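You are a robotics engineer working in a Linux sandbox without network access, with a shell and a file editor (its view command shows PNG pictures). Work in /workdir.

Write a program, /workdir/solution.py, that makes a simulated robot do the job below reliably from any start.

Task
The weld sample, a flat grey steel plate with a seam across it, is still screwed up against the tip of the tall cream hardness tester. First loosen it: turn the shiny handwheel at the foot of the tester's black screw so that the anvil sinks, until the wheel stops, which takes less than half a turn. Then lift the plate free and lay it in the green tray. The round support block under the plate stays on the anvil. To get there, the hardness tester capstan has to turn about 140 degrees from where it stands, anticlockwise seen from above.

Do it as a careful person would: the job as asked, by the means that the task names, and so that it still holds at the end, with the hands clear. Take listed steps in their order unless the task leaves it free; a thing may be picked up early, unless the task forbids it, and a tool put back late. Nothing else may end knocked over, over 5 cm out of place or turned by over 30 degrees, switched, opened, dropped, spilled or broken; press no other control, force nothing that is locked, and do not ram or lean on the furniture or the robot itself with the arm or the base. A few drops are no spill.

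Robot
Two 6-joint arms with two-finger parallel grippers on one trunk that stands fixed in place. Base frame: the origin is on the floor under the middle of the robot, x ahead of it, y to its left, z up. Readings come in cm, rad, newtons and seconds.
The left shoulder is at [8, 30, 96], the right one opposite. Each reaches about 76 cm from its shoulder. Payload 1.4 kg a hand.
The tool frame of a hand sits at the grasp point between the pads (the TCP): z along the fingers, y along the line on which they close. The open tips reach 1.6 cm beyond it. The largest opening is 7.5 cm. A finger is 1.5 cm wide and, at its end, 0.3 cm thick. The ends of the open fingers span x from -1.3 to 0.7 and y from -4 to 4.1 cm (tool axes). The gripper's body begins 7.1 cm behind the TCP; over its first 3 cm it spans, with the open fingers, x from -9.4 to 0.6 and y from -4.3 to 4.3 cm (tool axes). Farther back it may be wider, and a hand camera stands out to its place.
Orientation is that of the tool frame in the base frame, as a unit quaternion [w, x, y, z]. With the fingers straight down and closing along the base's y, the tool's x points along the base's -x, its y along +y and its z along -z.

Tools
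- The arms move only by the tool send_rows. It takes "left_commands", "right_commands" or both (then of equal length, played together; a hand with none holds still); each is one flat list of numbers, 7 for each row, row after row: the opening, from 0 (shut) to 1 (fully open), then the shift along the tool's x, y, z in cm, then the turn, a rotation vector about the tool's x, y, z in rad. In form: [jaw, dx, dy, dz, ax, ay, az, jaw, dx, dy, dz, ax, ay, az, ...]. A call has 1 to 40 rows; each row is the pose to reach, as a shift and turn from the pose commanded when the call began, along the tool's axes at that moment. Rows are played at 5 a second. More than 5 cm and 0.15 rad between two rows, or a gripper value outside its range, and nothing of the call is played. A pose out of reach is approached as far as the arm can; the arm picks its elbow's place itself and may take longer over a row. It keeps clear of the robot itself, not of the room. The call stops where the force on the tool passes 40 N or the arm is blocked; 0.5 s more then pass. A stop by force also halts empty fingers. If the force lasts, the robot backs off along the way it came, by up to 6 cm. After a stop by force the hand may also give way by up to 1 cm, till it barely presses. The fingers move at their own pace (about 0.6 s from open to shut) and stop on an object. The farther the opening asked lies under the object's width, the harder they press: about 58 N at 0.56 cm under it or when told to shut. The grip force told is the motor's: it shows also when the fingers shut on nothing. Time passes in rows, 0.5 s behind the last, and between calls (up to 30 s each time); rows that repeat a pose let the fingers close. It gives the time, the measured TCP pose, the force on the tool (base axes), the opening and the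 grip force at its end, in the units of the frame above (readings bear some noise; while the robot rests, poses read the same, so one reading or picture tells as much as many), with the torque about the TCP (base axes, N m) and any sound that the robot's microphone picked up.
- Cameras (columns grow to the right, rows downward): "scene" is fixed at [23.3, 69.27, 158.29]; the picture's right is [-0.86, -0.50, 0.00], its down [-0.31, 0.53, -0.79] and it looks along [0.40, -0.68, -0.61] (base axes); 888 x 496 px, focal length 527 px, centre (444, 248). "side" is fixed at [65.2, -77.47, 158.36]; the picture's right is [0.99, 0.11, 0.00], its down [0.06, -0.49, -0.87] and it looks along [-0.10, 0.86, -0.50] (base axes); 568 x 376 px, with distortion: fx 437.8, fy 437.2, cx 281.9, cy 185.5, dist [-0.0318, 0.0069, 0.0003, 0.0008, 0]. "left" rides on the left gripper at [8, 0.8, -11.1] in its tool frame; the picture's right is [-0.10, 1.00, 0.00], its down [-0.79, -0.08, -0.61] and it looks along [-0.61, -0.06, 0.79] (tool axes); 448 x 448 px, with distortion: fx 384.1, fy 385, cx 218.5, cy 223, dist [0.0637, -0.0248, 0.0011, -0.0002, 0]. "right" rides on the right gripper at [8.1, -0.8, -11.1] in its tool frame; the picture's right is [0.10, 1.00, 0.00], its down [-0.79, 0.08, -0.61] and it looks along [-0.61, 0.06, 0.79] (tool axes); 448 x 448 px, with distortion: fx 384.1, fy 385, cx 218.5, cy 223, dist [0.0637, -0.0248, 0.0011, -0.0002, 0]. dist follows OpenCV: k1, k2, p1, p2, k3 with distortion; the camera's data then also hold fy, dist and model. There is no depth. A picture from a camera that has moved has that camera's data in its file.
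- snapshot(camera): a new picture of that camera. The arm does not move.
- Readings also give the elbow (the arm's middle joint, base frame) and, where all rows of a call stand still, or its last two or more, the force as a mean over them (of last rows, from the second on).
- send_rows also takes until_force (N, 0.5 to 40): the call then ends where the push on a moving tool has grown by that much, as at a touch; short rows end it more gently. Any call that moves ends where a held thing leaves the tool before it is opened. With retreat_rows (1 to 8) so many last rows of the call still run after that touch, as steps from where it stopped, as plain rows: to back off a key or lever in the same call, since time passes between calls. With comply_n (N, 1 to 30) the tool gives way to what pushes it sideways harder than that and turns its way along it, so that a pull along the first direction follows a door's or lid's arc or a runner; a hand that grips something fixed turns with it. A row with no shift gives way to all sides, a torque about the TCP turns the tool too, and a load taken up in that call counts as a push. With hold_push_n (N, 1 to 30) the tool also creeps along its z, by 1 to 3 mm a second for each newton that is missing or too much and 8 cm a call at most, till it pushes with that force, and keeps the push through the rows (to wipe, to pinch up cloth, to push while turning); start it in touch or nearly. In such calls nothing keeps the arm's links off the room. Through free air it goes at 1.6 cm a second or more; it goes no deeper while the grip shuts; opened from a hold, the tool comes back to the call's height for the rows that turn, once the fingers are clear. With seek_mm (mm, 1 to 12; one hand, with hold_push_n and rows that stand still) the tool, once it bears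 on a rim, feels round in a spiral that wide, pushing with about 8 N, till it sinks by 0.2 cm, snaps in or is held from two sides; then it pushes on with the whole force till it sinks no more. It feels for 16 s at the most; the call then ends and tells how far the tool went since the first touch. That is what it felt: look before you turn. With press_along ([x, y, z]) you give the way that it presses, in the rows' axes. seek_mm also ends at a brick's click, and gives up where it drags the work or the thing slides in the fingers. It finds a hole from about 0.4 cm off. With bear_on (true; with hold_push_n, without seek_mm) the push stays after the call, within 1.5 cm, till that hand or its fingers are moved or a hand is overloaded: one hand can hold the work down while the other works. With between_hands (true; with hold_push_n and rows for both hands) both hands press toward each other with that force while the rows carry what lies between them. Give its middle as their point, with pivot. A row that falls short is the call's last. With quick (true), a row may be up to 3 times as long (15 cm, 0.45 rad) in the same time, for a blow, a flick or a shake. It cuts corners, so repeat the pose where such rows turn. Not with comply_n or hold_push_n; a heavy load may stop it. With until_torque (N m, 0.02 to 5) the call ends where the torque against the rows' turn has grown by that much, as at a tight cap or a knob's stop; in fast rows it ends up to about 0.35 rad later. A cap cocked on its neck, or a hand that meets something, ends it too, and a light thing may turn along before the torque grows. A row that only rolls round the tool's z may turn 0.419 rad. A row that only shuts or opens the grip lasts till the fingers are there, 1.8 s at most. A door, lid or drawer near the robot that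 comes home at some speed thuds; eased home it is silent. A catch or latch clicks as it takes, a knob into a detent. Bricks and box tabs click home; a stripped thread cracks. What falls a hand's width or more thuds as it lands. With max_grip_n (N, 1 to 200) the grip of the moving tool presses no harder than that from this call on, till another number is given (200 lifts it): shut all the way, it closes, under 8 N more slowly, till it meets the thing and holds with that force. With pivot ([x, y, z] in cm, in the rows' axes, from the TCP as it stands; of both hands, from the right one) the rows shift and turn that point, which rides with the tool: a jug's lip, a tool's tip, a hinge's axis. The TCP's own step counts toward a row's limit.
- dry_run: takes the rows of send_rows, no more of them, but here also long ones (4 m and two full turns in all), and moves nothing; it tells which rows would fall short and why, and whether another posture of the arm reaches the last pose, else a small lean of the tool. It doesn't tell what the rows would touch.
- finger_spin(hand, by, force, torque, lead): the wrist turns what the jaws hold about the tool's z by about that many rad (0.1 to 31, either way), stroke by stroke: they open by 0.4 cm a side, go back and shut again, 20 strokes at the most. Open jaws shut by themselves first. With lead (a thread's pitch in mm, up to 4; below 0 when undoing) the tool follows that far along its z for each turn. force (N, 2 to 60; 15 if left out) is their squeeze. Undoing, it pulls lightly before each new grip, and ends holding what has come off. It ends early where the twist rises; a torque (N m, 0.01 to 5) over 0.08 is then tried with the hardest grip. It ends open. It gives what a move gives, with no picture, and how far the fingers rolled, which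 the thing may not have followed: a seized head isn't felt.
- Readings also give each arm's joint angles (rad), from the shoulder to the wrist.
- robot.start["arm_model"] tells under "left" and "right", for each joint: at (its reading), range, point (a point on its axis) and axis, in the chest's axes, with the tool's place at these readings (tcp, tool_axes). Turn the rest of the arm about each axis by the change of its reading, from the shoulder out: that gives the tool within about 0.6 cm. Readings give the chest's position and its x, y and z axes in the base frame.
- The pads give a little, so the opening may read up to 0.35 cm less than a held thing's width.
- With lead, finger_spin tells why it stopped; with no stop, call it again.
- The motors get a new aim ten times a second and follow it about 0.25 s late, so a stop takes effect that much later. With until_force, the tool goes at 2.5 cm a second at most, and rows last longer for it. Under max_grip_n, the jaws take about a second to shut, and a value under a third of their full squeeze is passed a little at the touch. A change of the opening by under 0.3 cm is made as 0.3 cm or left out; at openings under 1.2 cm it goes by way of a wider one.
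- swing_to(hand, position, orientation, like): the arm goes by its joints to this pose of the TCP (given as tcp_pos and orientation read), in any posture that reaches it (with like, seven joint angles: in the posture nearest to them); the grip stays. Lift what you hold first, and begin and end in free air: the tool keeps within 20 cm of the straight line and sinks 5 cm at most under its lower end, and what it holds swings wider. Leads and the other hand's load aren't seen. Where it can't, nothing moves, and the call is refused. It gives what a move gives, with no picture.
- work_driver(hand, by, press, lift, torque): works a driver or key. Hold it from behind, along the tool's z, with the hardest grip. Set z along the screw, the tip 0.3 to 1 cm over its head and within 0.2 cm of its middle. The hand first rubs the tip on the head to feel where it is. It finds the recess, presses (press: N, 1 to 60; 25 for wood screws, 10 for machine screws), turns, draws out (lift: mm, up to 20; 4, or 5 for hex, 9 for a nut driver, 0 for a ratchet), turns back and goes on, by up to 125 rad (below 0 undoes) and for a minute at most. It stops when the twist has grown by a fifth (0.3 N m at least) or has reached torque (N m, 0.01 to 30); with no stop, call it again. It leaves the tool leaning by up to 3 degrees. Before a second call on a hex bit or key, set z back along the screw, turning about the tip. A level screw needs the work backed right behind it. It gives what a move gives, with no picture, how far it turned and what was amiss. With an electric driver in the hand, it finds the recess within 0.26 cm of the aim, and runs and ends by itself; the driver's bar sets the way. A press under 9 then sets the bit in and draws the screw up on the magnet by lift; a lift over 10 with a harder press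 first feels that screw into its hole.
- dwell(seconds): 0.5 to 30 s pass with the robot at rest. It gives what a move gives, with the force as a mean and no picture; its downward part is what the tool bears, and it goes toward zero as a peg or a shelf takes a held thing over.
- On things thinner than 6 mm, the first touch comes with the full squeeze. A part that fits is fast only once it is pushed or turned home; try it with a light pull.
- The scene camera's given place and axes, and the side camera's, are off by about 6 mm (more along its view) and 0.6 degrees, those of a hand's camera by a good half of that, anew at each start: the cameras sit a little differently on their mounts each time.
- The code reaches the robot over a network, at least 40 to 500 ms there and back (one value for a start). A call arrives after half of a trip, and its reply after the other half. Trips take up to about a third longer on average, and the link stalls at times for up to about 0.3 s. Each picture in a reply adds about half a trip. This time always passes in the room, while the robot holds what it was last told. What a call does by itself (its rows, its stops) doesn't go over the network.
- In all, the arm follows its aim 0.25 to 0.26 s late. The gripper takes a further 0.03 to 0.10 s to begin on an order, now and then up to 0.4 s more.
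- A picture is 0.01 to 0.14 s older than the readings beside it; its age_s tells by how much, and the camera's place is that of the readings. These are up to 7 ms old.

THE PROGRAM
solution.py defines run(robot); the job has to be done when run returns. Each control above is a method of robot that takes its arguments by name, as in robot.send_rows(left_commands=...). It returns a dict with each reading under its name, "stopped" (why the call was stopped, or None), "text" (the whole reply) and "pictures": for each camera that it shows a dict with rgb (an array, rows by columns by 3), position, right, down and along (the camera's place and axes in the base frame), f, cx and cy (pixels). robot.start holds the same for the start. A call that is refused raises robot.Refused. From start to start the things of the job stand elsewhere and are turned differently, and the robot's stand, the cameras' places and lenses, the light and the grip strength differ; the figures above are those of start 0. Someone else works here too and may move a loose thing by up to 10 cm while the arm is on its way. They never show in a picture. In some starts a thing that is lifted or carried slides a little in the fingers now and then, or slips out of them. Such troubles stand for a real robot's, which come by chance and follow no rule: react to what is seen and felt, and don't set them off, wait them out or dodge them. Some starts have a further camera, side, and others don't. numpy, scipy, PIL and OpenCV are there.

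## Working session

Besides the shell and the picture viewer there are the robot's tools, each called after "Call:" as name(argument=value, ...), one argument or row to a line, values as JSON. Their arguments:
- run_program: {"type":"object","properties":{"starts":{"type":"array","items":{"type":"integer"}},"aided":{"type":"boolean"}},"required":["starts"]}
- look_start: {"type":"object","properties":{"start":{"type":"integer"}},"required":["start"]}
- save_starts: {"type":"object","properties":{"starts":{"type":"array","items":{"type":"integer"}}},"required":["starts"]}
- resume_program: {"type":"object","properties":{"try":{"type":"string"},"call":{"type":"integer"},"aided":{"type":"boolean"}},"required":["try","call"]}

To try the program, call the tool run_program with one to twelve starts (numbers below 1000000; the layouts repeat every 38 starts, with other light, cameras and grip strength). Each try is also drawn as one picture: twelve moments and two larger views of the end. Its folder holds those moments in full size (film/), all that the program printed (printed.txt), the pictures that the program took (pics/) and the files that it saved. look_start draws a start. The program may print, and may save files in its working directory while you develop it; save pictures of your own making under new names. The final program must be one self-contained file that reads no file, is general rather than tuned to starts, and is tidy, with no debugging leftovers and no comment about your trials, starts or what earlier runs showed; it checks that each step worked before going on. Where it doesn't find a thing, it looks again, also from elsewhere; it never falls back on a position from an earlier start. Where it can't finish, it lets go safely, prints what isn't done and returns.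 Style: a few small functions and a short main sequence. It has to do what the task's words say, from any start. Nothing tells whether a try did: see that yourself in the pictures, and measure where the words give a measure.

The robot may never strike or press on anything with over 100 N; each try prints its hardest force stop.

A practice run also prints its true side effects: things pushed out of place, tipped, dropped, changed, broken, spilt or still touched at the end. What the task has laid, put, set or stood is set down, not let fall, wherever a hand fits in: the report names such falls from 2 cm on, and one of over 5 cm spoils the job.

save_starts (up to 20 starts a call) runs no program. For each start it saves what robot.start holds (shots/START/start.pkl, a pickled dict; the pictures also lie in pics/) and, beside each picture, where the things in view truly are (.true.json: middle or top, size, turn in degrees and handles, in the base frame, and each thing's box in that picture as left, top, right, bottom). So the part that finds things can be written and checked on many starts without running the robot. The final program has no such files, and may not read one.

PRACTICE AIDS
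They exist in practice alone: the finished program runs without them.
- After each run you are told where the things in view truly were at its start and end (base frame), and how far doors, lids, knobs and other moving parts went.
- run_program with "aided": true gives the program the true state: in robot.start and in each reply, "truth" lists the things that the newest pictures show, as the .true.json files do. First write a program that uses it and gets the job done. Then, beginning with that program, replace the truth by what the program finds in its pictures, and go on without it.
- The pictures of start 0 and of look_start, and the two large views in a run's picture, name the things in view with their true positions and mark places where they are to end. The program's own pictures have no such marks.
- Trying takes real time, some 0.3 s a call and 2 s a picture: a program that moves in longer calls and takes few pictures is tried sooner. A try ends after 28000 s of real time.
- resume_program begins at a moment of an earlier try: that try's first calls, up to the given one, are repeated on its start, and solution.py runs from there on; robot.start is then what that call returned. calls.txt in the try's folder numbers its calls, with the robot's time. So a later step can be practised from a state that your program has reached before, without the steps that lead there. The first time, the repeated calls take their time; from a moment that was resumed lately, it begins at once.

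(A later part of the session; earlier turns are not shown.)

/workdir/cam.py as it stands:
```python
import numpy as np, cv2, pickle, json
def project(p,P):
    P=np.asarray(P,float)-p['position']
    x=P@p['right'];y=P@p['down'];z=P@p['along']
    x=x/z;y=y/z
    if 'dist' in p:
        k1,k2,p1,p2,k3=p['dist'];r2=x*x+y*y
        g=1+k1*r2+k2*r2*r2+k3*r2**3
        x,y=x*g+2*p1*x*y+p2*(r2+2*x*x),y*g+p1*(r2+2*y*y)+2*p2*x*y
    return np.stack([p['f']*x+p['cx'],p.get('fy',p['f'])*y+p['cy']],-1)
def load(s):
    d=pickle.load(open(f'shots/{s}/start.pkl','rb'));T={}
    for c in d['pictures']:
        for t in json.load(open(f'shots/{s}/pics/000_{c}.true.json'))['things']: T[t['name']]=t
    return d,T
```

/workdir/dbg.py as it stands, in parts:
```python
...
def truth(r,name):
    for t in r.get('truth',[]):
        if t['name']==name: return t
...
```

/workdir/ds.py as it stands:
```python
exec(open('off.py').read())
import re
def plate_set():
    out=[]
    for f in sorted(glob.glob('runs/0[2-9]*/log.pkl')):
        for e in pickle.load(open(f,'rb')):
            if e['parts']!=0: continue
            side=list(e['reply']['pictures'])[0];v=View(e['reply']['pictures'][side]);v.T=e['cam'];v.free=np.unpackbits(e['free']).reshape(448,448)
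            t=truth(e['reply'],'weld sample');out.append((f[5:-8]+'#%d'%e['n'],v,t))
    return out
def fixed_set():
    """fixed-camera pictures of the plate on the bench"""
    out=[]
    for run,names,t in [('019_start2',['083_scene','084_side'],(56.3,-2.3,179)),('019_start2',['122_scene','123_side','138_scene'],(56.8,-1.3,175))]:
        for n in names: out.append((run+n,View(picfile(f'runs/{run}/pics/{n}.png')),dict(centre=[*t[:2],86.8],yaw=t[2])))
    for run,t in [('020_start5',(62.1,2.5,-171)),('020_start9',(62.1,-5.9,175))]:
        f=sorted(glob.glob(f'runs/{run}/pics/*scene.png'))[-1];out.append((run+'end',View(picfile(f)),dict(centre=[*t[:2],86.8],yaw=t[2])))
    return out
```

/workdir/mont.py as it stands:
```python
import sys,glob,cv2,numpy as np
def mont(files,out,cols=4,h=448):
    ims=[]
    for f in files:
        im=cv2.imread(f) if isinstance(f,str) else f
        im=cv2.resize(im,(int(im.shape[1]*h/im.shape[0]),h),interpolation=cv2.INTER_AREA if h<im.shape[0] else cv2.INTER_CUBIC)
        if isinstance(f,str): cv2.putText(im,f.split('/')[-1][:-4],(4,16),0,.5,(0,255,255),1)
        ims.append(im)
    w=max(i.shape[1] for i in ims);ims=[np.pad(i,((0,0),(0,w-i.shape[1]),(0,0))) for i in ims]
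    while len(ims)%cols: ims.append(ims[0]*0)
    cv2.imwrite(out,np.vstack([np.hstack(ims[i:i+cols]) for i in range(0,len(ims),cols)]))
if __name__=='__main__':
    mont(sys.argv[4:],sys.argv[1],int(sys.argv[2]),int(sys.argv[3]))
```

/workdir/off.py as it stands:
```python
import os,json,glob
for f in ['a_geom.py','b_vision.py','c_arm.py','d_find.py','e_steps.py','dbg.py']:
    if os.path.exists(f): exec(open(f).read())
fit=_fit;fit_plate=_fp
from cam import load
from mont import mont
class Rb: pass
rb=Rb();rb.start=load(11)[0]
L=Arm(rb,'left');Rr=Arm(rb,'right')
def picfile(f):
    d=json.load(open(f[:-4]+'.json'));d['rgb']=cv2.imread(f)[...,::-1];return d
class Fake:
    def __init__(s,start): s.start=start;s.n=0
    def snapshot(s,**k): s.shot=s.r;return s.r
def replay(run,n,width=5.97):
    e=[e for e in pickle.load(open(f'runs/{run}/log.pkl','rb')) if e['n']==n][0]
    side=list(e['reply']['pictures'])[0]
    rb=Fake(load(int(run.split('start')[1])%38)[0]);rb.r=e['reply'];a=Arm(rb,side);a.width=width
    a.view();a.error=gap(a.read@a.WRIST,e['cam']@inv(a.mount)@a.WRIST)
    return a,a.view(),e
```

```bash
cd /workdir && cat e_steps.py; cat t31.py dbg.py noside.py
```

```text
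# ---------------------------------------------------------------- the handwheel

def align(arm, shape, T):
    """Measure the arm's error on a thing that lies at T. Returns the picture, or None if the thing does not show."""
    view = arm.view()
    seen, share = fit(view, shape, [T])
    if share > 0.42:
        arm.correct(seen, T)
        view.T = arm.T @ arm.mount
        return view


def read_wheel(left, tester, sink, angles):
    """Which of the angles the wheel's peg stands at. It takes views from two sides, as the screw may hide it from one."""
    contrasts = []
    for yaw in -5, -33, 12, -20:
        left.go(left.first_easy([tester @ flat(0, 0, 0, yaw) @ tool((-24, 0, 113 - k), 0, 37 - 2.4 * k) for k in range(7)]))
        view = align(left, tester_shape(sink), tester)
        if view:
            contrasts.append(peg_contrast(view, tester, angles))
            if len(contrasts) > 1 and sum(contrasts).max() > 0.7:
                return angles[sum(contrasts).argmax()]
    raise Unfinished('the handwheel and its peg were not found')


def sweep_peg(left, tester, angle):
    """Wipe the peg across the front of the screw with the pad of the open left finger.

    The hand is rolled so that its camera clears the tester's foot.
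    """
    def pad_at(side):
        return tester @ flat(0, 0, 0, -25) @ tool((-5.1, side, 103.2), 0, 0, -35) @ shift(-0.6, -FULL_OPENING / 2)

    first = pad_at(peg_at(angle + 25)[1] + 2.6)
    left.go(shift(z=2) @ first @ shift(z=-9))
    align(left, tester_shape(0, angle), tester)
    left.settle(first, step=1.5, tolerance=0.5)
    left.go(pad_at(-7.5), step=0.5)
    left.leave(shift(y=1.5) @ left.T, shift(y=1.5, z=2) @ left.T @ shift(z=-8))


def push_peg(left, tester, angle, stop):
    """Push the peg on round with the notch between the fingertips, till the wheel's stop is felt."""
    straight = heading(-at(inv(tester), left.shoulder))

    def behind(angle, distance):
        return tester @ tool(peg_at(angle, 103.6), straight + 0.2 * (angle - stop), 2, -35) @ shift(0.3, 0, -2.4 - distance)

    left.go(shift(z=4) @ behind(angle, 9))
    align(left, tester_shape(SINK, angle), tester)
    left.grip(1.5)
    left.settle(behind(angle, 3.5), tolerance=0.4)
    align(left, tester_shape(SINK, angle), tester)
    left.settle(behind(angle, 2), tolerance=0.3)
    if left.go(*[behind(a, -1) for a in np.linspace(angle, stop - 15, 10)], step=0.7):
        left.follow([behind(stop, -depth) for depth in np.arange(0, 2.5, 0.4)], until_force=20)
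    left.leave(left.T @ shift(z=-6), shift(-4, 0, 3) @ left.T @ shift(z=-6))
    left.grip(FULL_OPENING)


def loosen(left, tester):
    """Turn the wheel down to its stop, and look after each stroke how far it has got."""
    start = angle = read_wheel(left, tester, 0, np.arange(100, 170))
    stop, pushes = start + TURN, 0
    for _ in range(7):
        if angle > 182:
            push_peg(left, tester, min(angle, stop - 15), stop)
            pushes += 1
        else:
            sweep_peg(left, tester, angle)
        angle = read_wheel(left, tester, SINK, np.arange(start - 5, stop + 7))
        if pushes and stop - angle <= 2 + 2 * pushes:
            return
    raise Unfinished(f'the handwheel turned only {angle - start} degrees and is not at its stop')


# ---------------------------------------------------------------- the plate

Way = namedtuple('Way', 'cost arm pitch plate')


def from_above(pitch):
    """The hand in the frame of the plate that it takes from above."""
    return tool((0, 0, 0.9), 0, pitch) @ shift(0.3, 0, -1.5)


def strain(arm, T):
    """Cost of a pose: the degrees by which the hand has to lean, and much more where that does not help."""
    easy = arm.eased(T)
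    return np.degrees(norm(gap(T, easy)[3:])) + 200 * max(0, -arm.margin(easy))


def plan_laying(arm, hand, goal):
    """Cost and turn of the easiest way to lay the plate down at the goal."""
    return min((strain(arm, goal @ flat(0, 0, 2, half + skew) @ hand) + 0.8 * abs(skew), half + skew)
               for half, skew in product((0, 180), (0, -7, 7, -14, 14)))


def picking_cost(arm, pitch, plate):
    """Cost of reaching the plate's middle, or else its near end."""
    return min(cost + 100 * max(0, 0.15 - arm.margin(plate @ shift(-back, 0, 2) @ from_above(pitch))) for cost, back in ((0, 0), (30, 3)))


def plan(arms, places, goal):
    """The easiest way to the goal from any of these places of the plate, each with its own cost."""
    ways = [Way(np.inf, None, None, None)]
    for arm, pitch in product(arms, (60, 55, 50, 45)):
        laying = plan_laying(arm, from_above(pitch), goal)[0] + 0.3 * (60 - pitch)
        if laying < 60:
            ways += [Way(cost + picking_cost(arm, pitch, plate) + laying, arm, pitch, plate) for cost, plate in places]
    return min(ways, key=lambda way: way.cost)


def level_at(left, place):
    """The left hand with the plate at a place on the bench, its fingers as level as the laden wrist allows."""
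    return left.first_easy([place @ tool((-0.8, 0, 0.4), 0, pitch) for pitch in range(-4, 30, 3)], PLATE_WEIGHT)


def resting_place(arms, tester, edge, tray):
    """A free place on the bench, on the way to the tray and so near the edge that the camera under level fingers hangs beside it."""
    sides, places = at(inv(tester) @ tray, TRAY.parts[0].corners)[:, 1], []
    for y, yaw in product(range(-34, 9, 2), (0, 15)):
        place, room = tester @ flat(5.2 - edge, y, BENCH, yaw), y - sides.max()
        if room > 10:
            hand = level_at(arms[0], place)
            if arms[0].margin(hand, PLATE_WEIGHT) > 0:
                places.append((-25 * hand[2, 2] + 0.4 * max(0, 18 - room) - 0.05 * y + 0.1 * yaw, place))
    way = plan(arms, places, tray)
    if way.cost > 100:
        raise Unfinished('no hand can bring the plate to the tray')
    return way.plate


def ease(A, B, rows):
    return [moved(A, gap(A, B) * (1 - np.cos(np.pi * k / rows)) / 2) for k in range(1, rows + 1)]


def grip_on_anvil(left, tester):
    """Take the plate by its long sides, as near its middle as the arm reaches. Returns how far the middle lies ahead."""
    def level(x):
        return tester @ tool((x, 0, 118.9), 0, -12)

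    for _ in range(3):
        for x in -15, -10.5:
            left.settle(level(x), tolerance=0.5)
            align(left, tester_shape(SINK), tester)
        left.settle(level(-10.5), tolerance=0.15)
        left.settle(left.first_easy([level(x) for x in np.arange(-3, -5.1, -0.5)]), step=1)
        left.grip(0)
        if left.holds_plate():
            return -2.2 - at(inv(tester), left.T[:3, 3])[0]
        left.grip(FULL_OPENING)
    raise Unfinished('the plate could not be gripped')


def take_out(left, tester, place):
    """Draw the plate out and set it down on the bench, in one move, as the wrist cannot bear it at rest.

    Returns where it lies, or None if it slipped out on the way.
    """
    reach = grip_on_anvil(left, tester)
    way = [left.T] * 2 + ease(left.T, shift(-15, 0, 0.3) @ left.T, 11)
    for back in 0, 1.5, 3:
        down = level_at(left, shift(-back) @ place)
        way += ease(way[-1], shift(z=12) @ down, 13) + ease(shift(z=12) @ down, down, 10) + [down] * 4
        left.follow(way, [3.5, 7] + [8.5] * (len(way) - 6) + [6, 3, 0, 0])
        if not left.holds_plate() or left.T[2, 3] < BENCH + 4.5:
            break
        way = [left.T] * 2
    plate = flat(*left.T[:2, 3], BENCH, heading(left.T[:, 1]) - 90) @ shift(reach) if left.holds_plate() else None
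    left.grip(FULL_OPENING)
    rise = max(0, BENCH + 15 - left.T[2, 3])
    left.leave(shift(-2, 0, rise / 3) @ left.T, shift(-7, 0, rise) @ left.T)
    left.park()
    return plate


def pick(arm, pitch, plate):
    """Grip the plate on the bench, looking on the way whether it still lies there. Returns the hand in its frame, or None."""
    grasps = [plate @ from_above(p) for p in range(pitch, 44, -5)] + [plate @ shift(-back) @ from_above(45) for back in (1, 2)]
    grasp = grasps[0]
    arm.go(arm.eased(shift(z=4) @ grasp @ shift(z=-14)))
    for back in 9, 3, 3, 3:
        arm.settle(arm.eased(grasp @ shift(z=-back)), tolerance=0.5)
        seen, share = fit_plate(arm.view(), plate)
        if share < 0.47:
            return None
        arm.correct(seen, plate)
        grasp = arm.first_easy(grasps, enough=-0.05)
        if norm(gap(arm.T, grasp @ shift(z=-3))[:3]) < 1:
            break
    arm.settle(grasp @ shift(z=-3), tolerance=0.15)
    arm.go(grasp, shift(z=-1.6) @ grasp, step=0.6)
    arm.grip(0)
    if arm.holds_plate():
        return shift(np.clip(at(inv(plate), arm.T[:3, 3])[0] - at(inv(plate), grasp[:3, 3])[0], -1.5, 1.5)) @ inv(plate) @ grasp


def sight_tray(robot, arm, hand, tray):
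    """Look past the held plate at the tray, which may have been moved. Returns its pose and whether the hand is set on it."""
    view = arm.view()
    shown = cv2.erode(green(view), np.ones((7, 7), np.uint8))
    view.blank(at(arm.T @ inv(hand), Box((-6.5, -3.2, -1), (6, 3.2, 2)).corners), 10)
    view.free |= shown
    seen, overlap = match_tray(view, tray)
    if overlap < 0.7:
        seen = find('tray', spot_tray, 0.35, fixed_views(robot))[0]
        return seen, norm(gap(seen, tray)[:3]) < 1.5
    arm.correct(refine(view, TRAY, seen, pose(seen[:3, 3], tray[:3, :3]), [2, 2, 1, 0.05, 0.05, 0.05])[0], tray)
    return tray, norm(gap(seen, tray)[:3]) < 2.5


def carry(arm, T):
    """The way of the laden hand up to the height that clears the tray's rim and over to T."""
    rise = BENCH + 12 - arm.T[2, 3]
    way = [arm.T] + (ease(arm.T, arm.eased(shift(z=rise) @ arm.T), 9) if rise > 2 else [])
    return way + ease(way[-1], arm.eased(T), int(norm(gap(way[-1], T)[:3]) / 1.8) + 3)


def lower(arm, down):
    """Bring the plate over its place and down till it rests, in one move. Tells whether it came all the way down."""
    way = carry(arm, shift(z=8.5) @ down)
    way += way[-1:] + line(way[-1], shift(z=-0.7) @ arm.eased(down), 0.7)
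    arm.follow(way + way[-1:] * 3, [PLATE_WEIGHT] * len(way) + [5, 2, 0])
    return arm.holds_plate() and arm.T[2, 3] < down[2, 3] + 2.5


def bring_to_tray(robot, arm, hand, tray):
    """Lift the gripped plate and lower it into the tray. Returns the tray's pose if the plate rests there."""
    for _ in range(5):
        cost, turn = plan_laying(arm, hand, tray)
        if cost < 60 and arm.holds_plate():
            way = carry(arm, tray @ flat(0, 0, 0, turn) @ tool((-8.5, 0, 12.2), 0, 45))
            arm.follow(way, [5] + [PLATE_WEIGHT] * (len(way) - 1))
        if cost < 60 and arm.holds_plate():
            tray, sighted = sight_tray(robot, arm, hand, tray)
            if sighted and lower(arm, tray @ flat(0, 0, 0.4, plan_laying(arm, hand, tray)[1]) @ hand):
                return tray


def slide_up(arm):
    """Draw the fingers 1 cm up the resting plate, with a grip too light to lift it."""
    arm.grip(0, max_grip_n=1)
    clear = shift(z=1) @ arm.T
    for pull in range(1, 9):
        if arm.holds_plate() and arm.T[2, 3] < clear[2, 3] - 0.15:
            arm.follow([clear], pull)


def let_go(arm):
    """The fingers fill the tray's width: they slide up till they have room to open a little, and open fully above it."""
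    for _ in range(3):
        if arm.width < 6.27:
            slide_up(arm)
            arm.grip(6.35, max_grip_n=200)
    arm.go(arm.eased(shift(z=max(0, BENCH + 12 - arm.T[2, 3])) @ arm.T), step=1)
    arm.grip(FULL_OPENING)


def lies_in_tray(arm, tray):
    facing = flat(*tray[:3, 3], heading(tray[:3, 3] - arm.shoulder))
    arm.go(arm.first_easy([facing @ tool((-back, 0, 15), 0, 68) for back in range(9, 20, 2)]))
    view = arm.view()
    tray, overlap = match_tray(view, tray)
    middle = view.silhouette(at(tray, Box((-3, -0.5, 1.9), (3, 0.5, 2)).corners)) & view.free
    return overlap > 0.5 and 2 * np.count_nonzero(middle & green(view)) < np.count_nonzero(middle)


def lay_in_tray(robot, way, tray):
    """Move the plate from the bench into the tray, or else put it back. Tells whether it is seen to lie in the tray."""
    _, arm, pitch, plate = way
    hand, laid = pick(arm, pitch, plate), None
    try:
        laid = None if hand is None else bring_to_tray(robot, arm, hand, tray)
    finally:
        if laid is None and arm.holds_plate():
            lower(arm, plate @ hand)
        let_go(arm)
    return hand is not None and lies_in_tray(arm, tray if laid is None else laid)


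def hand_on(way, place):
    """Move the plate to a place on the bench from which the other hand can take it."""
    _, arm, pitch, plate = way
    hand = pick(arm, pitch, plate)
    if hand is not None:
        lower(arm, place @ flat(0, 0, 0, plan_laying(arm, hand, place)[1]) @ hand)
    let_go(arm)


def move_plate(robot, arms, tester, edge):
    """Take the plate out and lay it in the tray. Whenever it is lost or has been moved, look for it anew."""
    def find_tray():
        return find('tray', spot_tray, 0.45, fixed_views(robot), hand_views(arms[::-1]))[0]

    plate = take_out(arms[0], tester, resting_place(arms, tester, edge, find_tray()))
    for _ in range(7):
        if plate is None:
            plate = find('plate', spot_plate, 0.52, hand_views(arms[::-1]), fixed_views(robot))[0]
        tray, either_end = find_tray(), [(0, plate), (0, plate @ flat(0, 0, 0, 180))]
        way = plan(arms, either_end, tray)
        if way.cost > 30:
            place = resting_place(arms, tester, edge, tray)
            detour = plan(arms, either_end, place)
            if detour.cost + 25 < way.cost and norm(gap(plate, place)[:3]) > 4:
                way, tray = detour, None
        if way.cost > 200:
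            raise Unfinished('the plate lies out of reach')
        if tray is None:
            hand_on(way, place)
        elif lay_in_tray(robot, way, tray):
            return
        way.arm.park()
        plate = None
    raise Unfinished('the plate is not in the tray')


def run(robot):
    left, right = arms = Arm(robot, 'left'), Arm(robot, 'right')
    try:
        tester, view = find('tester', spot_tester, 0.4, fixed_views(robot), hand_views(arms, 35))
        _, yaw, edge = bench_edge(view, tester)
        tester = flat(*tester[:2, 3], 0, yaw)
        right.park()
        left.park()
        loosen(left, tester)
        move_plate(robot, arms, tester, edge)
    except (Unfinished, robot.Refused) as trouble:
        print('Not done:', trouble)
    for arm in arms:
        arm.park()
exec(open('off.py').read())
import sys
ims=[]
for f in sys.argv[1:]:
    v=View(picfile(f));side=f[:-4].split('_')[-1]
    if side in('left','right'):
        rb=Fake(load(0)[0]);rb.r=dict(pictures={side:picfile(f)});v=Arm(rb,side).view()
    T,s=spot_tray(v)
    if T is None: continue
    print(f[-13:],'%.2f'%s,T[:2,3],round(heading(T[:,0])))
    im=draw(v,TRAY,T,2);im[cv2.resize(green(v),None,fx=2,fy=2)>0,2]+=60
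    if side=='scene':
        c=(v.project(T[:3,3])*2).astype(int);im=cv2.resize(im[max(0,c[1]-130):c[1]+110,c[0]-120:c[0]+120],(896,896))
    ims.append(cv2.resize(im,(450,450),interpolation=cv2.INTER_AREA))
ims+=[ims[0]*0]*(-len(ims)%4)
cv2.imwrite('m.png',np.vstack([np.hstack(ims[i:i+4]) for i in range(0,len(ims),4)]))


import pickle
np.set_printoptions(precision=1,suppress=True,linewidth=200)
LOG=[]
def ypr(R):
    e=Rotation.from_matrix(R[:3,:3]).as_euler('ZYZ',degrees=True);e[1]-=90;return e.round()
def draw(view,shape,T,k=1):
    im=view.rgb[...,::-1].copy();im[view.free==0]=im[view.free==0]//2+[40,0,0]
    im=cv2.resize(im,None,fx=k,fy=k,interpolation=cv2.INTER_CUBIC)
    P,uv,n=shape.outline(view,T)
    for q in uv[view.sees(uv)]: cv2.circle(im,tuple(np.round(q*k+(k-1)/2).astype(int)),1,(0,0,255),-1)
    return im
def truth(r,name):
    for t in r.get('truth',[]):
        if t['name']==name: return t
def tell(r):
    o=[]
    for t in r.get('truth',[]):
        if t['name']=='weld sample': o+=['plate',t['centre'],t['yaw'],t['tilt']]
        if t['name']=='hardness tester capstan': o+=['peg',round(270-t['now'],1)]
        if t['name']=='tested tray': o+=['tray',t['centre'][:2],t['yaw']]
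    print('    truth',*o)
class Spy:
    def __init__(s,robot): s.robot=robot;s.start=robot.start;s.Refused=robot.Refused;s.last=robot.start;s.n=0
    def send_rows(s,**k): s.n+=1;s.last=s.robot.send_rows(**k);s.rows=max(len(v) for n,v in k.items() if n.endswith('commands'))//7;return s.last
    def snapshot(s,**k): s.n+=1;s.shot=s.robot.snapshot(**k);return s.shot
def snap(robot,cam='scene'):
    r=robot.snapshot(camera=cam);tell(r);return r
_follow,_grip,_view,_fit,_correct=Arm.follow,Arm.grip,Arm.view,fit,Arm.correct
def d_follow(s,poses,*a,**k):
    ok=_follow(s,poses,*a,**k);r=s.robot.last;st=r['stopped'];g=gap(s.read,s.aim)
    snd=[l[:60] for l in r['text'].split('\n') if not l.startswith(('left','right','chest','clock','truth','stop'))]
    if s.holds_plate():
        dq=s.inverse(s.aim,s.joints)[0]-s.inverse(s.read,s.joints)[0];u=s.sag(s.joints,1);snd+=['load %.1f'%(dq@u/(u@u))]
    if len(poses)==1 and not st and not snd: return ok
    print(f"#{s.robot.n} {s.side[0]}{s.robot.rows}",s.T[:3,3],ypr(s.T),'e',gap(poses[-1],s.T)[:3],'lag %.1f'%norm(g[:3]),'F',np.array(r[s.side+'_ft_force']).round(),'w',s.width,'sl %.2f'%(s.joints[2]-.24),(st or '').replace('stopped in row','STOP').replace(' hand)',')')[:72],*snd)
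    return ok
def d_grip(s,w,**k):
    if s.opening==0: snap(s.robot)
    _grip(s,w,**k);r=s.robot.last;print(f"#{s.robot.n} grip",w,s.width,r[s.side+'_gripper_force'],(r['stopped'] or '')[:80])
def d_view(s):
    v=_view(s);v.reply=s.robot.shot;v.n=s.robot.n;return v
_fp=fit_plate
def fit_plate(view,guess,*a):
    if a: return _fp(view,guess,*a)
    return d_fit(view,PLATE,[guess],done=_fp(view,guess))
def d_fit(view,shape,guesses,*a,done=None,**k):
    if shape is PLATE and done is None: return _fit(view,shape,guesses,*a,**k)
    T,f=done or _fit(view,shape,guesses,*a,**k);m=shift(*shape.middle);g=gap(guesses[0]@m,T@m);n=getattr(view,'n',0)
    print(f'#{n} fit %.2f'%f,g[:3],np.degrees(g[3:]))
    cv2.imwrite(f'fit{n:03d}.png',draw(view,shape,T))
    if hasattr(view,'reply'):
        LOG.append(dict(n=n,reply=view.reply,cam=view.T,free=np.packbits(view.free),guesses=guesses,T=T,share=f,parts=len(shape.parts)));pickle.dump(LOG,open('log.pkl','wb'))
    return T,f
Arm.follow,Arm.grip,Arm.view,fit=d_follow,d_grip,d_view,d_fit

_peg,_find,_plan,_edge,_run=peg_contrast,find,plan,bench_edge,run
def peg_contrast(view,T,A):
    c=_peg(view,T,A);print('  view',A[c.argmax()],'%.2f'%c.max());return c
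_rw=read_wheel
def read_wheel(left,*a):
    r=_rw(left,*a);t=truth(left.robot.shot,'hardness tester capstan');print('PEG',r,'true',t and round(270-t['now'],1));return r
ROBOT=[]
def find(name,spot,enough,*views):
    def sp(v):
        T,sh=spot(v)
        if name=='plate' or sh<=enough:
            print('  spot',name,getattr(v,'n',''),'%.2f'%sh,T is not None and T[:2,3],T is not None and round(heading(T[:,0])))
            if T is not None and name=='plate': cv2.imwrite(f'spot{getattr(v,"n",ROBOT[0].n):03d}.png',draw(v,PLATE,T))
        if name=='plate' and hasattr(v,'reply'):
            LOG.append(dict(n=v.n,reply=v.reply,cam=v.T,free=np.packbits(v.free),guesses=[],T=T,share=sh,parts=0));pickle.dump(LOG,open('log.pkl','wb'))
        return T,sh
    T,v=_find(name,sp,enough,*views);print('FOUND',name,T[:2,3],round(heading(T[:,0])),end='');tell(getattr(v,'reply',ROBOT[0].shot));return T,v
def plan(*a):
    r=_plan(*a)
    if r.arm: print('PLAN %.0f'%r.cost,r.arm.side,r.pitch,r.plate[:2,3],round(heading(r.plate[:,0])))
    return r
def bench_edge(*a):
    r=_edge(*a);print('edge',np.array(r));return r
_match=match_tray
def match_tray(view,tray):
    T,o=_match(view,tray);print('#%d match %.2f'%(view.n,o),(inv(tray)@T)[:2,3],round(heading((inv(tray)@T)[:,0]),1),end='');tell(view.reply)
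    im=draw(view,TRAY,T);im[green(view)>0,1]+=25;cv2.imwrite(f'fit{view.n:03d}.png',im)
    LOG.append(dict(n=view.n,reply=view.reply,cam=view.T,free=np.packbits(view.free),guesses=[tray],T=T,share=o,parts=2));pickle.dump(LOG,open('log.pkl','wb'))
    return T,o
_sight=sight_tray
def sight_tray(robot,arm,held,tray):
    A=arm.T;r=_sight(robot,arm,held,tray);g=gap(A,arm.T);print('sight',r[1],g[:3],np.degrees(g[3:]))
    v=View(robot.shot['pictures'][arm.side]) if arm.side in robot.shot['pictures'] else None
    if v: v.T=arm.T@arm.mount;cv2.imwrite(f'sight{robot.n:03d}.png',draw(v,TRAY,r[0]))
    return r
def run(robot):
    robot=Spy(robot);ROBOT.append(robot)
    try: _run(robot)
    finally: snap(robot)
    print(' '*3000)

_run2=run
def run(robot):
    robot.start['pictures'].pop('side',None)
    _run2(robot)
```

```bash
cd /workdir && cat off.py && ls runs | tail -30 && ls runs/024_start0/pics | tr '\n' ' ' && grep -n "spot\|FOUND\|match\|sight" runs/024_start0/printed.txt | head -50
```

```text
import os,json,glob
for f in ['a_geom.py','b_vision.py','c_arm.py','d_find.py','e_steps.py','dbg.py']:
    if os.path.exists(f): exec(open(f).read())
fit=_fit;fit_plate=_fp
from cam import load
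from mont import mont
class Rb: pass
rb=Rb();rb.start=load(11)[0]
L=Arm(rb,'left');Rr=Arm(rb,'right')
def picfile(f):
    d=json.load(open(f[:-4]+'.json'));d['rgb']=cv2.imread(f)[...,::-1];return d
class Fake:
    def __init__(s,start): s.start=start;s.n=0
    def snapshot(s,**k): s.shot=s.r;return s.r
def replay(run,n,width=5.97):
    e=[e for e in pickle.load(open(f'runs/{run}/log.pkl','rb')) if e['n']==n][0]
    side=list(e['reply']['pictures'])[0]
    rb=Fake(load(int(run.split('start')[1])%38)[0]);rb.r=e['reply'];a=Arm(rb,side);a.width=width
    a.view();a.error=gap(a.read@a.WRIST,e['cam']@inv(a.mount)@a.WRIST)
    return a,a.view(),e
020_start8
020_start9
021_start12
021_start13
021_start14
021_start15
021_start5
021_start9
022_start0
022_start14
022_start16
022_start17
022_start18
022_start19
022_start3
022_start4
023_start0
023_start38
023_start40
023_start41
023_start42
023_start44
023_start45
023_start46
024_start0
024_start39
024_start43
024_start47
024_start48
024_start49
000_left.json 000_left.png 000_right.json 000_right.png 000_scene.json 000_scene.png 000_side.json 000_side.png 001_scene.json 001_scene.png 006_left.json 006_left.png 008_left.json 008_left.png 011_left.json 011_left.png 018_left.json 018_left.png 020_left.json 020_left.png 023_left.json 023_left.png 026_left.json 026_left.png 035_left.json 035_left.png 037_left.json 037_left.png 039_scene.json 039_scene.png 041_right.json 041_right.png 043_right.json 043_right.png 046_right.json 046_right.png 050_left.json 050_left.png 053_left.json 053_left.png 066_scene.json 066_scene.png 071_scene.json 071_scene.png 073_right.json 073_right.png 075_right.json 075_right.png 078_right.json 078_right.png 083_left.json 083_left.png 085_left.json 085_left.png 093_left.json 093_left.png 095_left.json 095_left.png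 099_left.json 099_left.png 102_left.json 102_left.png 104_left.json 104_left.png 110_scene.json 110_scene.png 119_scene.json 119_scene.png 124_left.json 124_left.png 128_right.json 128_right.png 130_right.json 130_right.png 132_right.json 132_right.png 136_left.json 136_left.png 138_left.json 138_left.png 140_left.json 140_left.png 142_scene.json 142_scene.png 145_left.json 145_left.png 148_left.json 148_left.png 156_left.json 156_left.png 159_left.json 159_left.png 161_left.json 161_left.png 163_scene.json 163_scene.png 170_scene.json 170_scene.png 173_scene.json 173_scene.png 178_left.json 178_left.png 181_scene.json 181_scene.png 1:FOUND tester [80.  19.8] -2    truth peg 129.6 plate [77.0, 20.0, 119.2] -180.0 0 tray [59.8, -6.0] -23.0
40:  spot tray  0.00 False False
45:FOUND tray [ 53.6 -10.3] 62    truth peg 270.0 plate [77.0, 20.0, 118.8] -180.0 0 tray [59.8, -6.0] -23.0
58:  spot tray  0.37 [61.4 -6.4] -24
63:FOUND tray [ 53.4 -10.3] 62    truth peg 270.0 plate [57.3, 21.0, 86.8] 177.0 0 tray [59.8, -6.0] -23.0
73:#75 match 0.93 [ 0.8 -2.9] 15.6    truth peg 270.0 plate [57.6, -3.4, 98.0] 52.0 39 tray [59.8, -6.0] -23.0
74:sight False [-1.6  0.2 -0.4] [-1.9  1.4 -3.6]
76:#77 match 0.87 [0. 0.] 0.0    truth peg 270.0 plate [59.0, -3.5, 98.1] 56.0 38 tray [59.8, -6.0] -23.0
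77:sight True [0.6 0.4 0.4] [-1.   0.3  0.8]
80:#80 match 0.91 [ 4.5 -2.8] 13.5    truth peg 270.0 plate [58.7, -3.8, 97.5] 55.0 37 tray [61.3, -7.4] -21.0
81:sight False [-3.9 -3.2 -0.3] [-2.3  2.  -4. ]
83:#82 match 0.86 [-2.7  0. ] -0.9    truth peg 270.0 plate [61.6, 0.0, 98.1] 60.0 39 tray [61.3, -7.4] -21.0
84:sight False [1.2 3.1 0.3] [-1.4 -0.6  2.1]
86:#84 match 0.79 [-2.1  0.3] -5.4    truth peg 270.0 plate [59.4, -2.8, 95.7] 58.0 34 tray [61.3, -7.4] -21.0
87:sight True [ 0.4  1.8 -0.4] [-0.4  0.5  0.4]
103:#101 match 0.83 [ 4.7 -2.4] 9.0    truth peg 270.0 plate [58.5, 21.3, 86.8] -177.0 0 tray [62.7, -9.0] -17.0
109:  spot plate 108 0.32 [53.9 15.1] 3
110:  spot plate 106 0.24 [70.8 11. ] 29
111:  spot plate 104 0.14 [75.5  2.6] 30
116:  spot plate 115 0.45 [59.2 21.7] 13
117:  spot plate 113 0.82 [59.5 22.4] 8
118:FOUND plate [59.5 22.4] 8    truth peg 270.0 plate [58.5, 21.3, 86.8] -177.0 0 tray [62.7, -9.0] -17.0
119:FOUND tray [64.3 -9.5] -18    truth peg 270.0 plate [58.5, 21.3, 86.8] -177.0 0 tray [62.7, -9.0] -17.0
129:#130 match 0.94 [-3.3  0. ] 0.0    truth peg 270.0 plate [56.7, -7.5, 97.5] 157.0 3 tray [62.7, -9.0] -17.0
130:sight False [ 4.4 -1.1 -0.3] [ 0.1  1.1 -3.4]
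132:#132 match 0.98 [3.4 0. ] -3.0    truth peg 270.0 plate [52.3, -6.3, 96.7] 161.0 2 tray [62.7, -9.0] -17.0
133:sight False [-3.6  0.4 -0.2] [ 2.3 -1.8  0.8]
135:#134 match 0.98 [0. 0.] -2.1    truth peg 270.0 plate [56.1, -6.7, 97.9] 160.0 1 tray [62.7, -9.0] -17.0
136:sight True [ 0.3 -0.4 -0.1] [ 0.8 -0.6  0.5]
153:#151 match 0.87 [-1.8  3.6] 0.0    truth peg 270.0 plate [62.6, -8.6, 87.2] 158.0 0 tray [62.6, -8.2] -20.0
```

```bash
cd /workdir && python -c "
import cv2,numpy as np
P='runs/024_start0/pics/'
ims=[cv2.imread(P+f) for f in ['001_scene.png','039_scene.png','071_scene.png','142_scene.png']]
cv2.imwrite('m.png',np.vstack([np.hstack(ims[:2]),np.hstack(ims[2:])]))"
```

```text
(no output)
```

View /workdir/m.png

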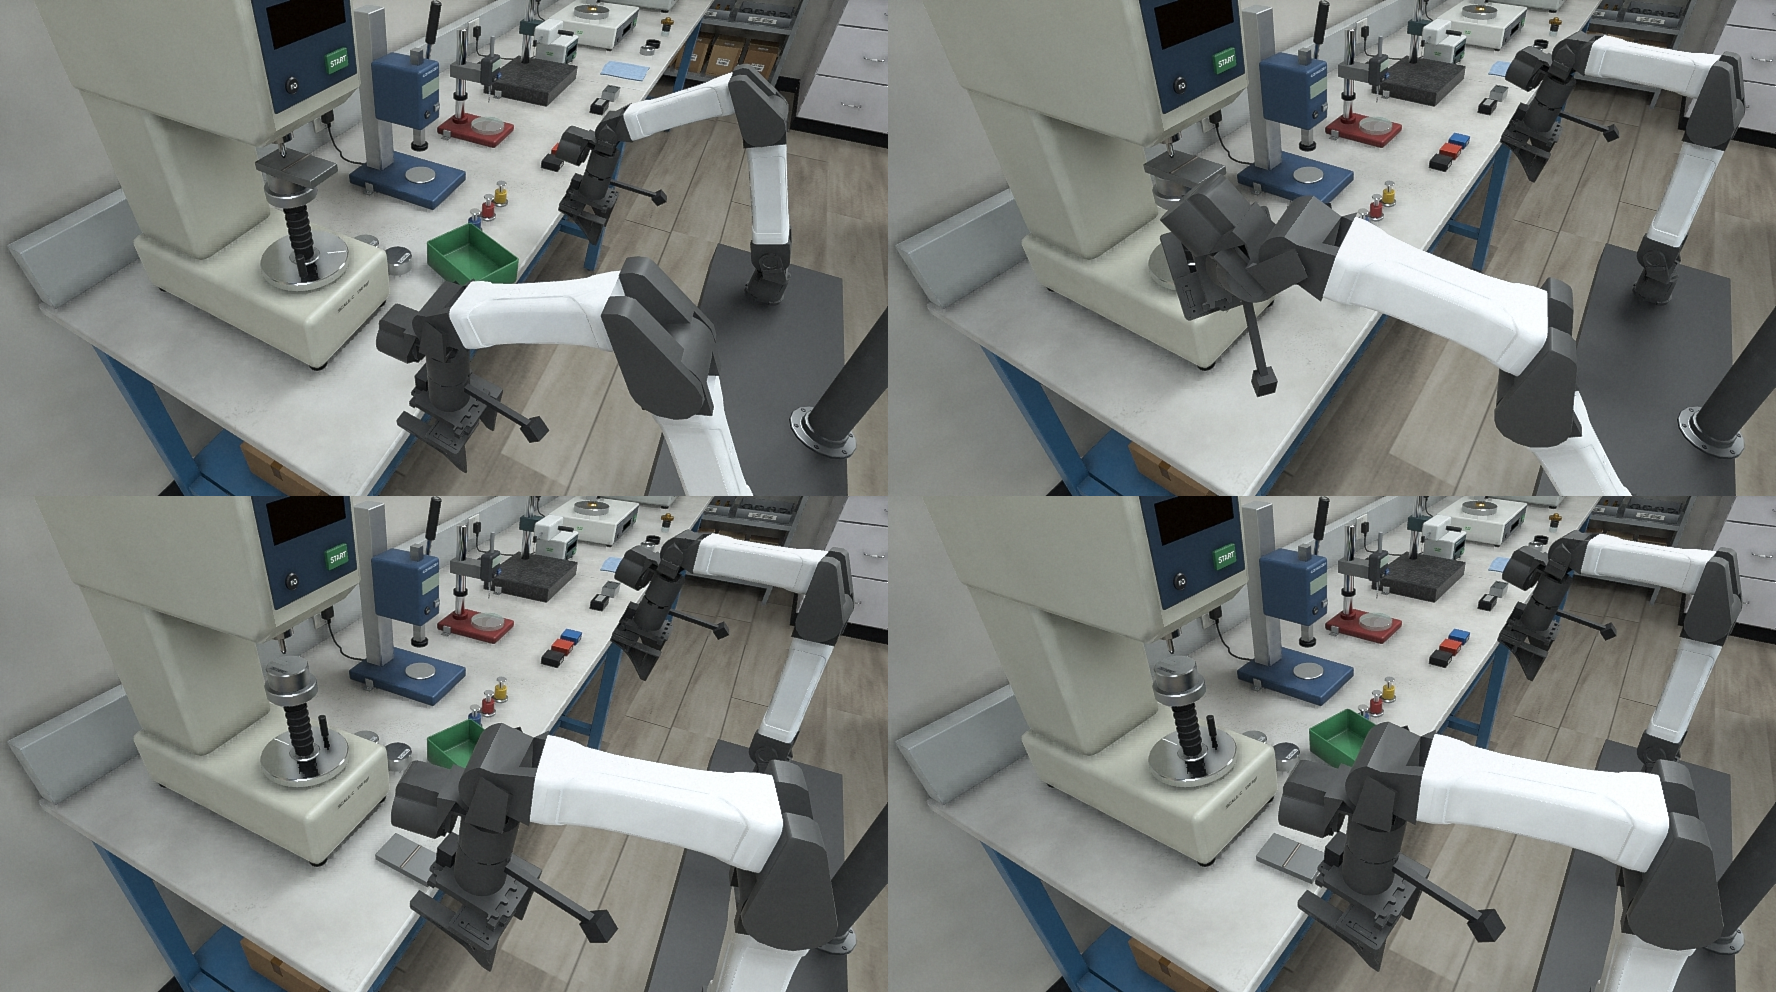

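```bash
cd /workdir && grep -h "match 0\.[0-6]" runs/02[0-4]*/printed.txt | cut -c1-150; echo; grep -c "match" runs/02[1-4]*/printed.txt | tr '\n' ' '; cat > t32.py <<'E'
exec(open('off.py').read())
D=[]
for run in sorted(glob.glob('runs/0*/log.pkl')):
    for e in pickle.load(open(run,'rb')):
        if e['parts']==0:
            t=truth(e['reply'],'tested tray');p=truth(e['reply'],'weld sample')
            side=list(e['reply']['pictures'])[0]
            D.append((run.split('/')[1],e['n'],side,t and (t['centre'][:2],t['yaw'])))
print(len(D),sum(d[3] is not None for d in D))
for d in D: print(d)
E
python t32.py | head -80
```

```text
#145 match 0.47 [ 5.9 -0.7] -6.6    truth peg 270.0 plate [48.4, -26.8, 97.1] -177.0 4 tray [61.9, -26.9] 179.0
#150 match 0.57 [ 3.1 -0.3] -0.0    truth peg 270.0 plate [51.1, -26.3, 97.0] -179.0 4 tray [61.9, -26.9] 179.0

runs/021_start12/printed.txt:2 runs/021_start13/printed.txt:4 runs/021_start14/printed.txt:1 runs/021_start15/printed.txt:2 runs/021_start5/printed.txt:2 runs/021_start9/printed.txt:2 runs/022_start0/printed.txt:2 runs/022_start14/printed.txt:3 runs/022_start16/printed.txt:5 runs/022_start17/printed.txt:2 runs/022_start18/printed.txt:2 runs/022_start19/printed.txt:2 runs/022_start3/printed.txt:3 runs/022_start4/printed.txt:3 runs/023_start0/printed.txt:2 runs/023_start38/printed.txt:2 runs/023_start40/printed.txt:2 runs/023_start41/printed.txt:2 runs/023_start42/printed.txt:2 runs/023_start44/printed.txt:2 runs/023_start45/printed.txt:3 runs/023_start46/printed.txt:2 runs/024_start0/printed.txt:10 runs/024_start39/printed.txt:3 runs/024_start43/printed.txt:2 runs/024_start47/printed.txt:2 runs/024_start48/printed.txt:5 runs/024_start49/printed.txt:3 Traceback (most recent call last):
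  File "/workdir/t32.py", line 5, in <module>
    if e['parts']==0:
       ~^^^^^^^^^
TypeError: tuple indices must be integers or slices, not str
```

```bash
cd /workdir && sed -i "s#runs/0\*/log.pkl#runs/02*/log.pkl#" t32.py && python t32.py | head -90; grep -l "match 0\.[0-6]" runs/02[0-4]*/printed.txt; cat t29.py
```

```text
70 70
('020_start10', 79, 'right', ([53.6, -15.9], 87.0))
('020_start10', 77, 'right', ([53.6, -15.9], 87.0))
('020_start10', 75, 'right', ([53.6, -15.9], 87.0))
('020_start10', 86, 'left', ([53.6, -15.9], 87.0))
('020_start10', 84, 'left', ([53.6, -15.9], 87.0))
('020_start10', 82, 'left', ([53.6, -15.9], 87.0))
('020_start2', 67, 'right', ([56.9, -36.8], 179.0))
('020_start2', 65, 'right', ([56.9, -36.8], 179.0))
('020_start2', 63, 'right', ([56.9, -36.8], 179.0))
('020_start2', 74, 'left', ([56.9, -36.8], 179.0))
('020_start2', 72, 'left', ([56.9, -36.8], 179.0))
('020_start2', 70, 'left', ([56.9, -36.8], 179.0))
('020_start2', 89, 'right', ([56.9, -36.8], 179.0))
('020_start2', 87, 'right', ([56.9, -36.8], 179.0))
('020_start2', 85, 'right', ([56.9, -36.8], 179.0))
('020_start2', 96, 'left', ([56.9, -36.8], 179.0))
('020_start2', 123, 'right', ([56.9, -36.8], 179.0))
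('020_start2', 121, 'right', ([56.9, -36.8], 179.0))
('020_start2', 119, 'right', ([56.9, -36.8], 179.0))
('020_start2', 130, 'left', ([56.9, -36.8], 179.0))
('020_start5', 67, 'right', ([56.1, -13.7], 90.0))
('020_start5', 65, 'right', ([56.1, -13.7], 90.0))
('020_start5', 63, 'right', ([56.1, -13.7], 90.0))
('020_start5', 74, 'left', ([56.1, -13.7], 90.0))
('020_start5', 72, 'left', ([56.1, -13.7], 90.0))
('020_start5', 70, 'left', ([56.1, -13.7], 90.0))
('020_start5', 104, 'right', ([56.1, -14.1], 90.0))
('020_start9', 67, 'right', ([61.9, -26.9], 179.0))
('020_start9', 95, 'right', ([61.9, -26.9], 179.0))
('020_start9', 124, 'right', ([61.9, -26.9], 179.0))
('020_start9', 168, 'right', ([61.9, -26.9], 179.0))
('020_start9', 166, 'right', ([61.9, -26.9], 179.0))
('020_start9', 164, 'right', ([61.9, -26.9], 179.0))
('021_start12', 66, 'right', ([61.9, -14.8], 179.0))
('021_start12', 99, 'right', ([61.9, -14.8], 179.0))
('021_start13', 82, 'right', ([61.9, -20.6], 179.0))
('021_start13', 80, 'right', ([61.9, -20.6], 179.0))
('021_start13', 78, 'right', ([61.9, -20.6], 179.0))
('021_start13', 89, 'left', ([61.9, -20.6], 179.0))
('021_start14', 81, 'right', ([61.9, -20.2], 179.0))
('021_start14', 79, 'right', ([61.9, -20.2], 179.0))
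('021_start14', 77, 'right', ([61.9, -20.2], 179.0))
('021_start14', 88, 'left', ([61.9, -20.2], 179.0))
('021_start14', 116, 'right', ([61.9, -20.2], 179.0))
('021_start14', 132, 'right', ([61.9, -20.2], 179.0))
('021_start14', 147, 'right', ([61.9, -20.2], 179.0))
('021_start14', 163, 'right', ([61.9, -20.2], 179.0))
('021_start14', 179, 'right', ([61.9, -20.2], 179.0))
('022_start14', 55, 'right', ([61.9, -20.2], 179.0))
('022_start14', 53, 'right', ([61.9, -20.2], 179.0))
('022_start14', 51, 'right', ([61.9, -20.2], 179.0))
('022_start14', 62, 'left', ([61.9, -20.2], 179.0))
('022_start14', 94, 'right', ([61.9, -20.2], 179.0))
('022_start16', 69, 'right', ([56.9, -29.0], 179.0))
('022_start16', 99, 'right', ([56.9, -29.0], 179.0))
('022_start16', 125, 'right', ([56.9, -29.0], 179.0))
('022_start3', 79, 'right', ([56.9, -19.6], 179.0))
('022_start4', 77, 'right', ([51.9, -28.0], -78.0))
('023_start0', 67, 'right', ([59.8, -6.0], -23.0))
('023_start0', 65, 'right', ([59.8, -6.0], -23.0))
('023_start0', 63, 'right', ([59.8, -6.0], -23.0))
('023_start0', 74, 'left', ([59.8, -6.0], -23.0))
('023_start0', 72, 'left', ([59.8, -6.0], -23.0))
('023_start44', 65, 'right', ([56.9, -35.3], 179.0))
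('024_start0', 108, 'right', ([62.7, -9.0], -17.0))
('024_start0', 106, 'right', ([62.7, -9.0], -17.0))
('024_start0', 104, 'right', ([62.7, -9.0], -17.0))
('024_start0', 115, 'left', ([62.7, -9.0], -17.0))
('024_start0', 113, 'left', ([62.7, -9.0], -17.0))
('024_start49', 80, 'right', ([55.1, -22.4], 91.0))
runs/020_start9/printed.txt
exec(open('ds.py').read())
E=[]
for f in sorted(glob.glob('runs/01[79]*/log.pkl')+glob.glob('runs/02*/log.pkl')):
    run=f[5:-8];txt=open(f[:-7]+'printed.txt').read()
    for e in pickle.load(open(f,'rb')):
        if e['parts']!=2 or not re.search(r'#%d match[^\n]*\n(FOUND[^\n]*\n)?sight'%e['n'],txt): continue
        pitch=int(re.findall(r'PLAN (?:\d+ )?\w+ (\d+)',txt[:txt.index('#%d match'%e['n'])])[-1])
        a,v,e=replay(run,e['n']);g=a.T@inv(from_above(pitch));tray=e['guesses'][0]
        t=truth(e['reply'],'weld sample');tt=truth(e['reply'],'tested tray')
        if not(t and tt): continue
        shown=cv2.erode(green(v),np.ones((7,7),np.uint8))
        v.blank(at(g,Box((-6.5,-3.2,-1),(6,3.2,2)).corners),10);v.free|=shown
        S,o=_match(v,tray);K=pose(S[:3,3],tray[:3,:3]);sp=[2,2,1,.05,.05,.05]
        def err(T):
            rel=(inv(T)@g);true=at(inv(flat(*tt['centre'][:2],BENCH,heading(T[:,0])+(tt['yaw']-heading(T[:,0])+90)%180-90)),np.array(t['centre'])-[0,0,.8])
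            return np.r_[(rel[:3,3]-true),(heading(rel[:,1])-90-(t['yaw']-tt['yaw'])+90)%180-90]
        A=refine(v,TRAY,S,K,sp);B=refine(v,TRAY,K,K,sp);C=fit(v,TRAY,[K],20)
        D=max(A,B,key=lambda r:r[1])
        E.append([err(x[0]) for x in (A,B,D,C)])
        print(run[1:].replace('start',''),e['n'],round(heading((inv(tray)@S)[:,0])),*['%s %.2f'%(err(x[0])[1:],x[-1]) for x in (A,B,C)])
E=np.array(E);print(np.sqrt((E**2).mean(0))*10);print(np.abs(E).max(0))
```

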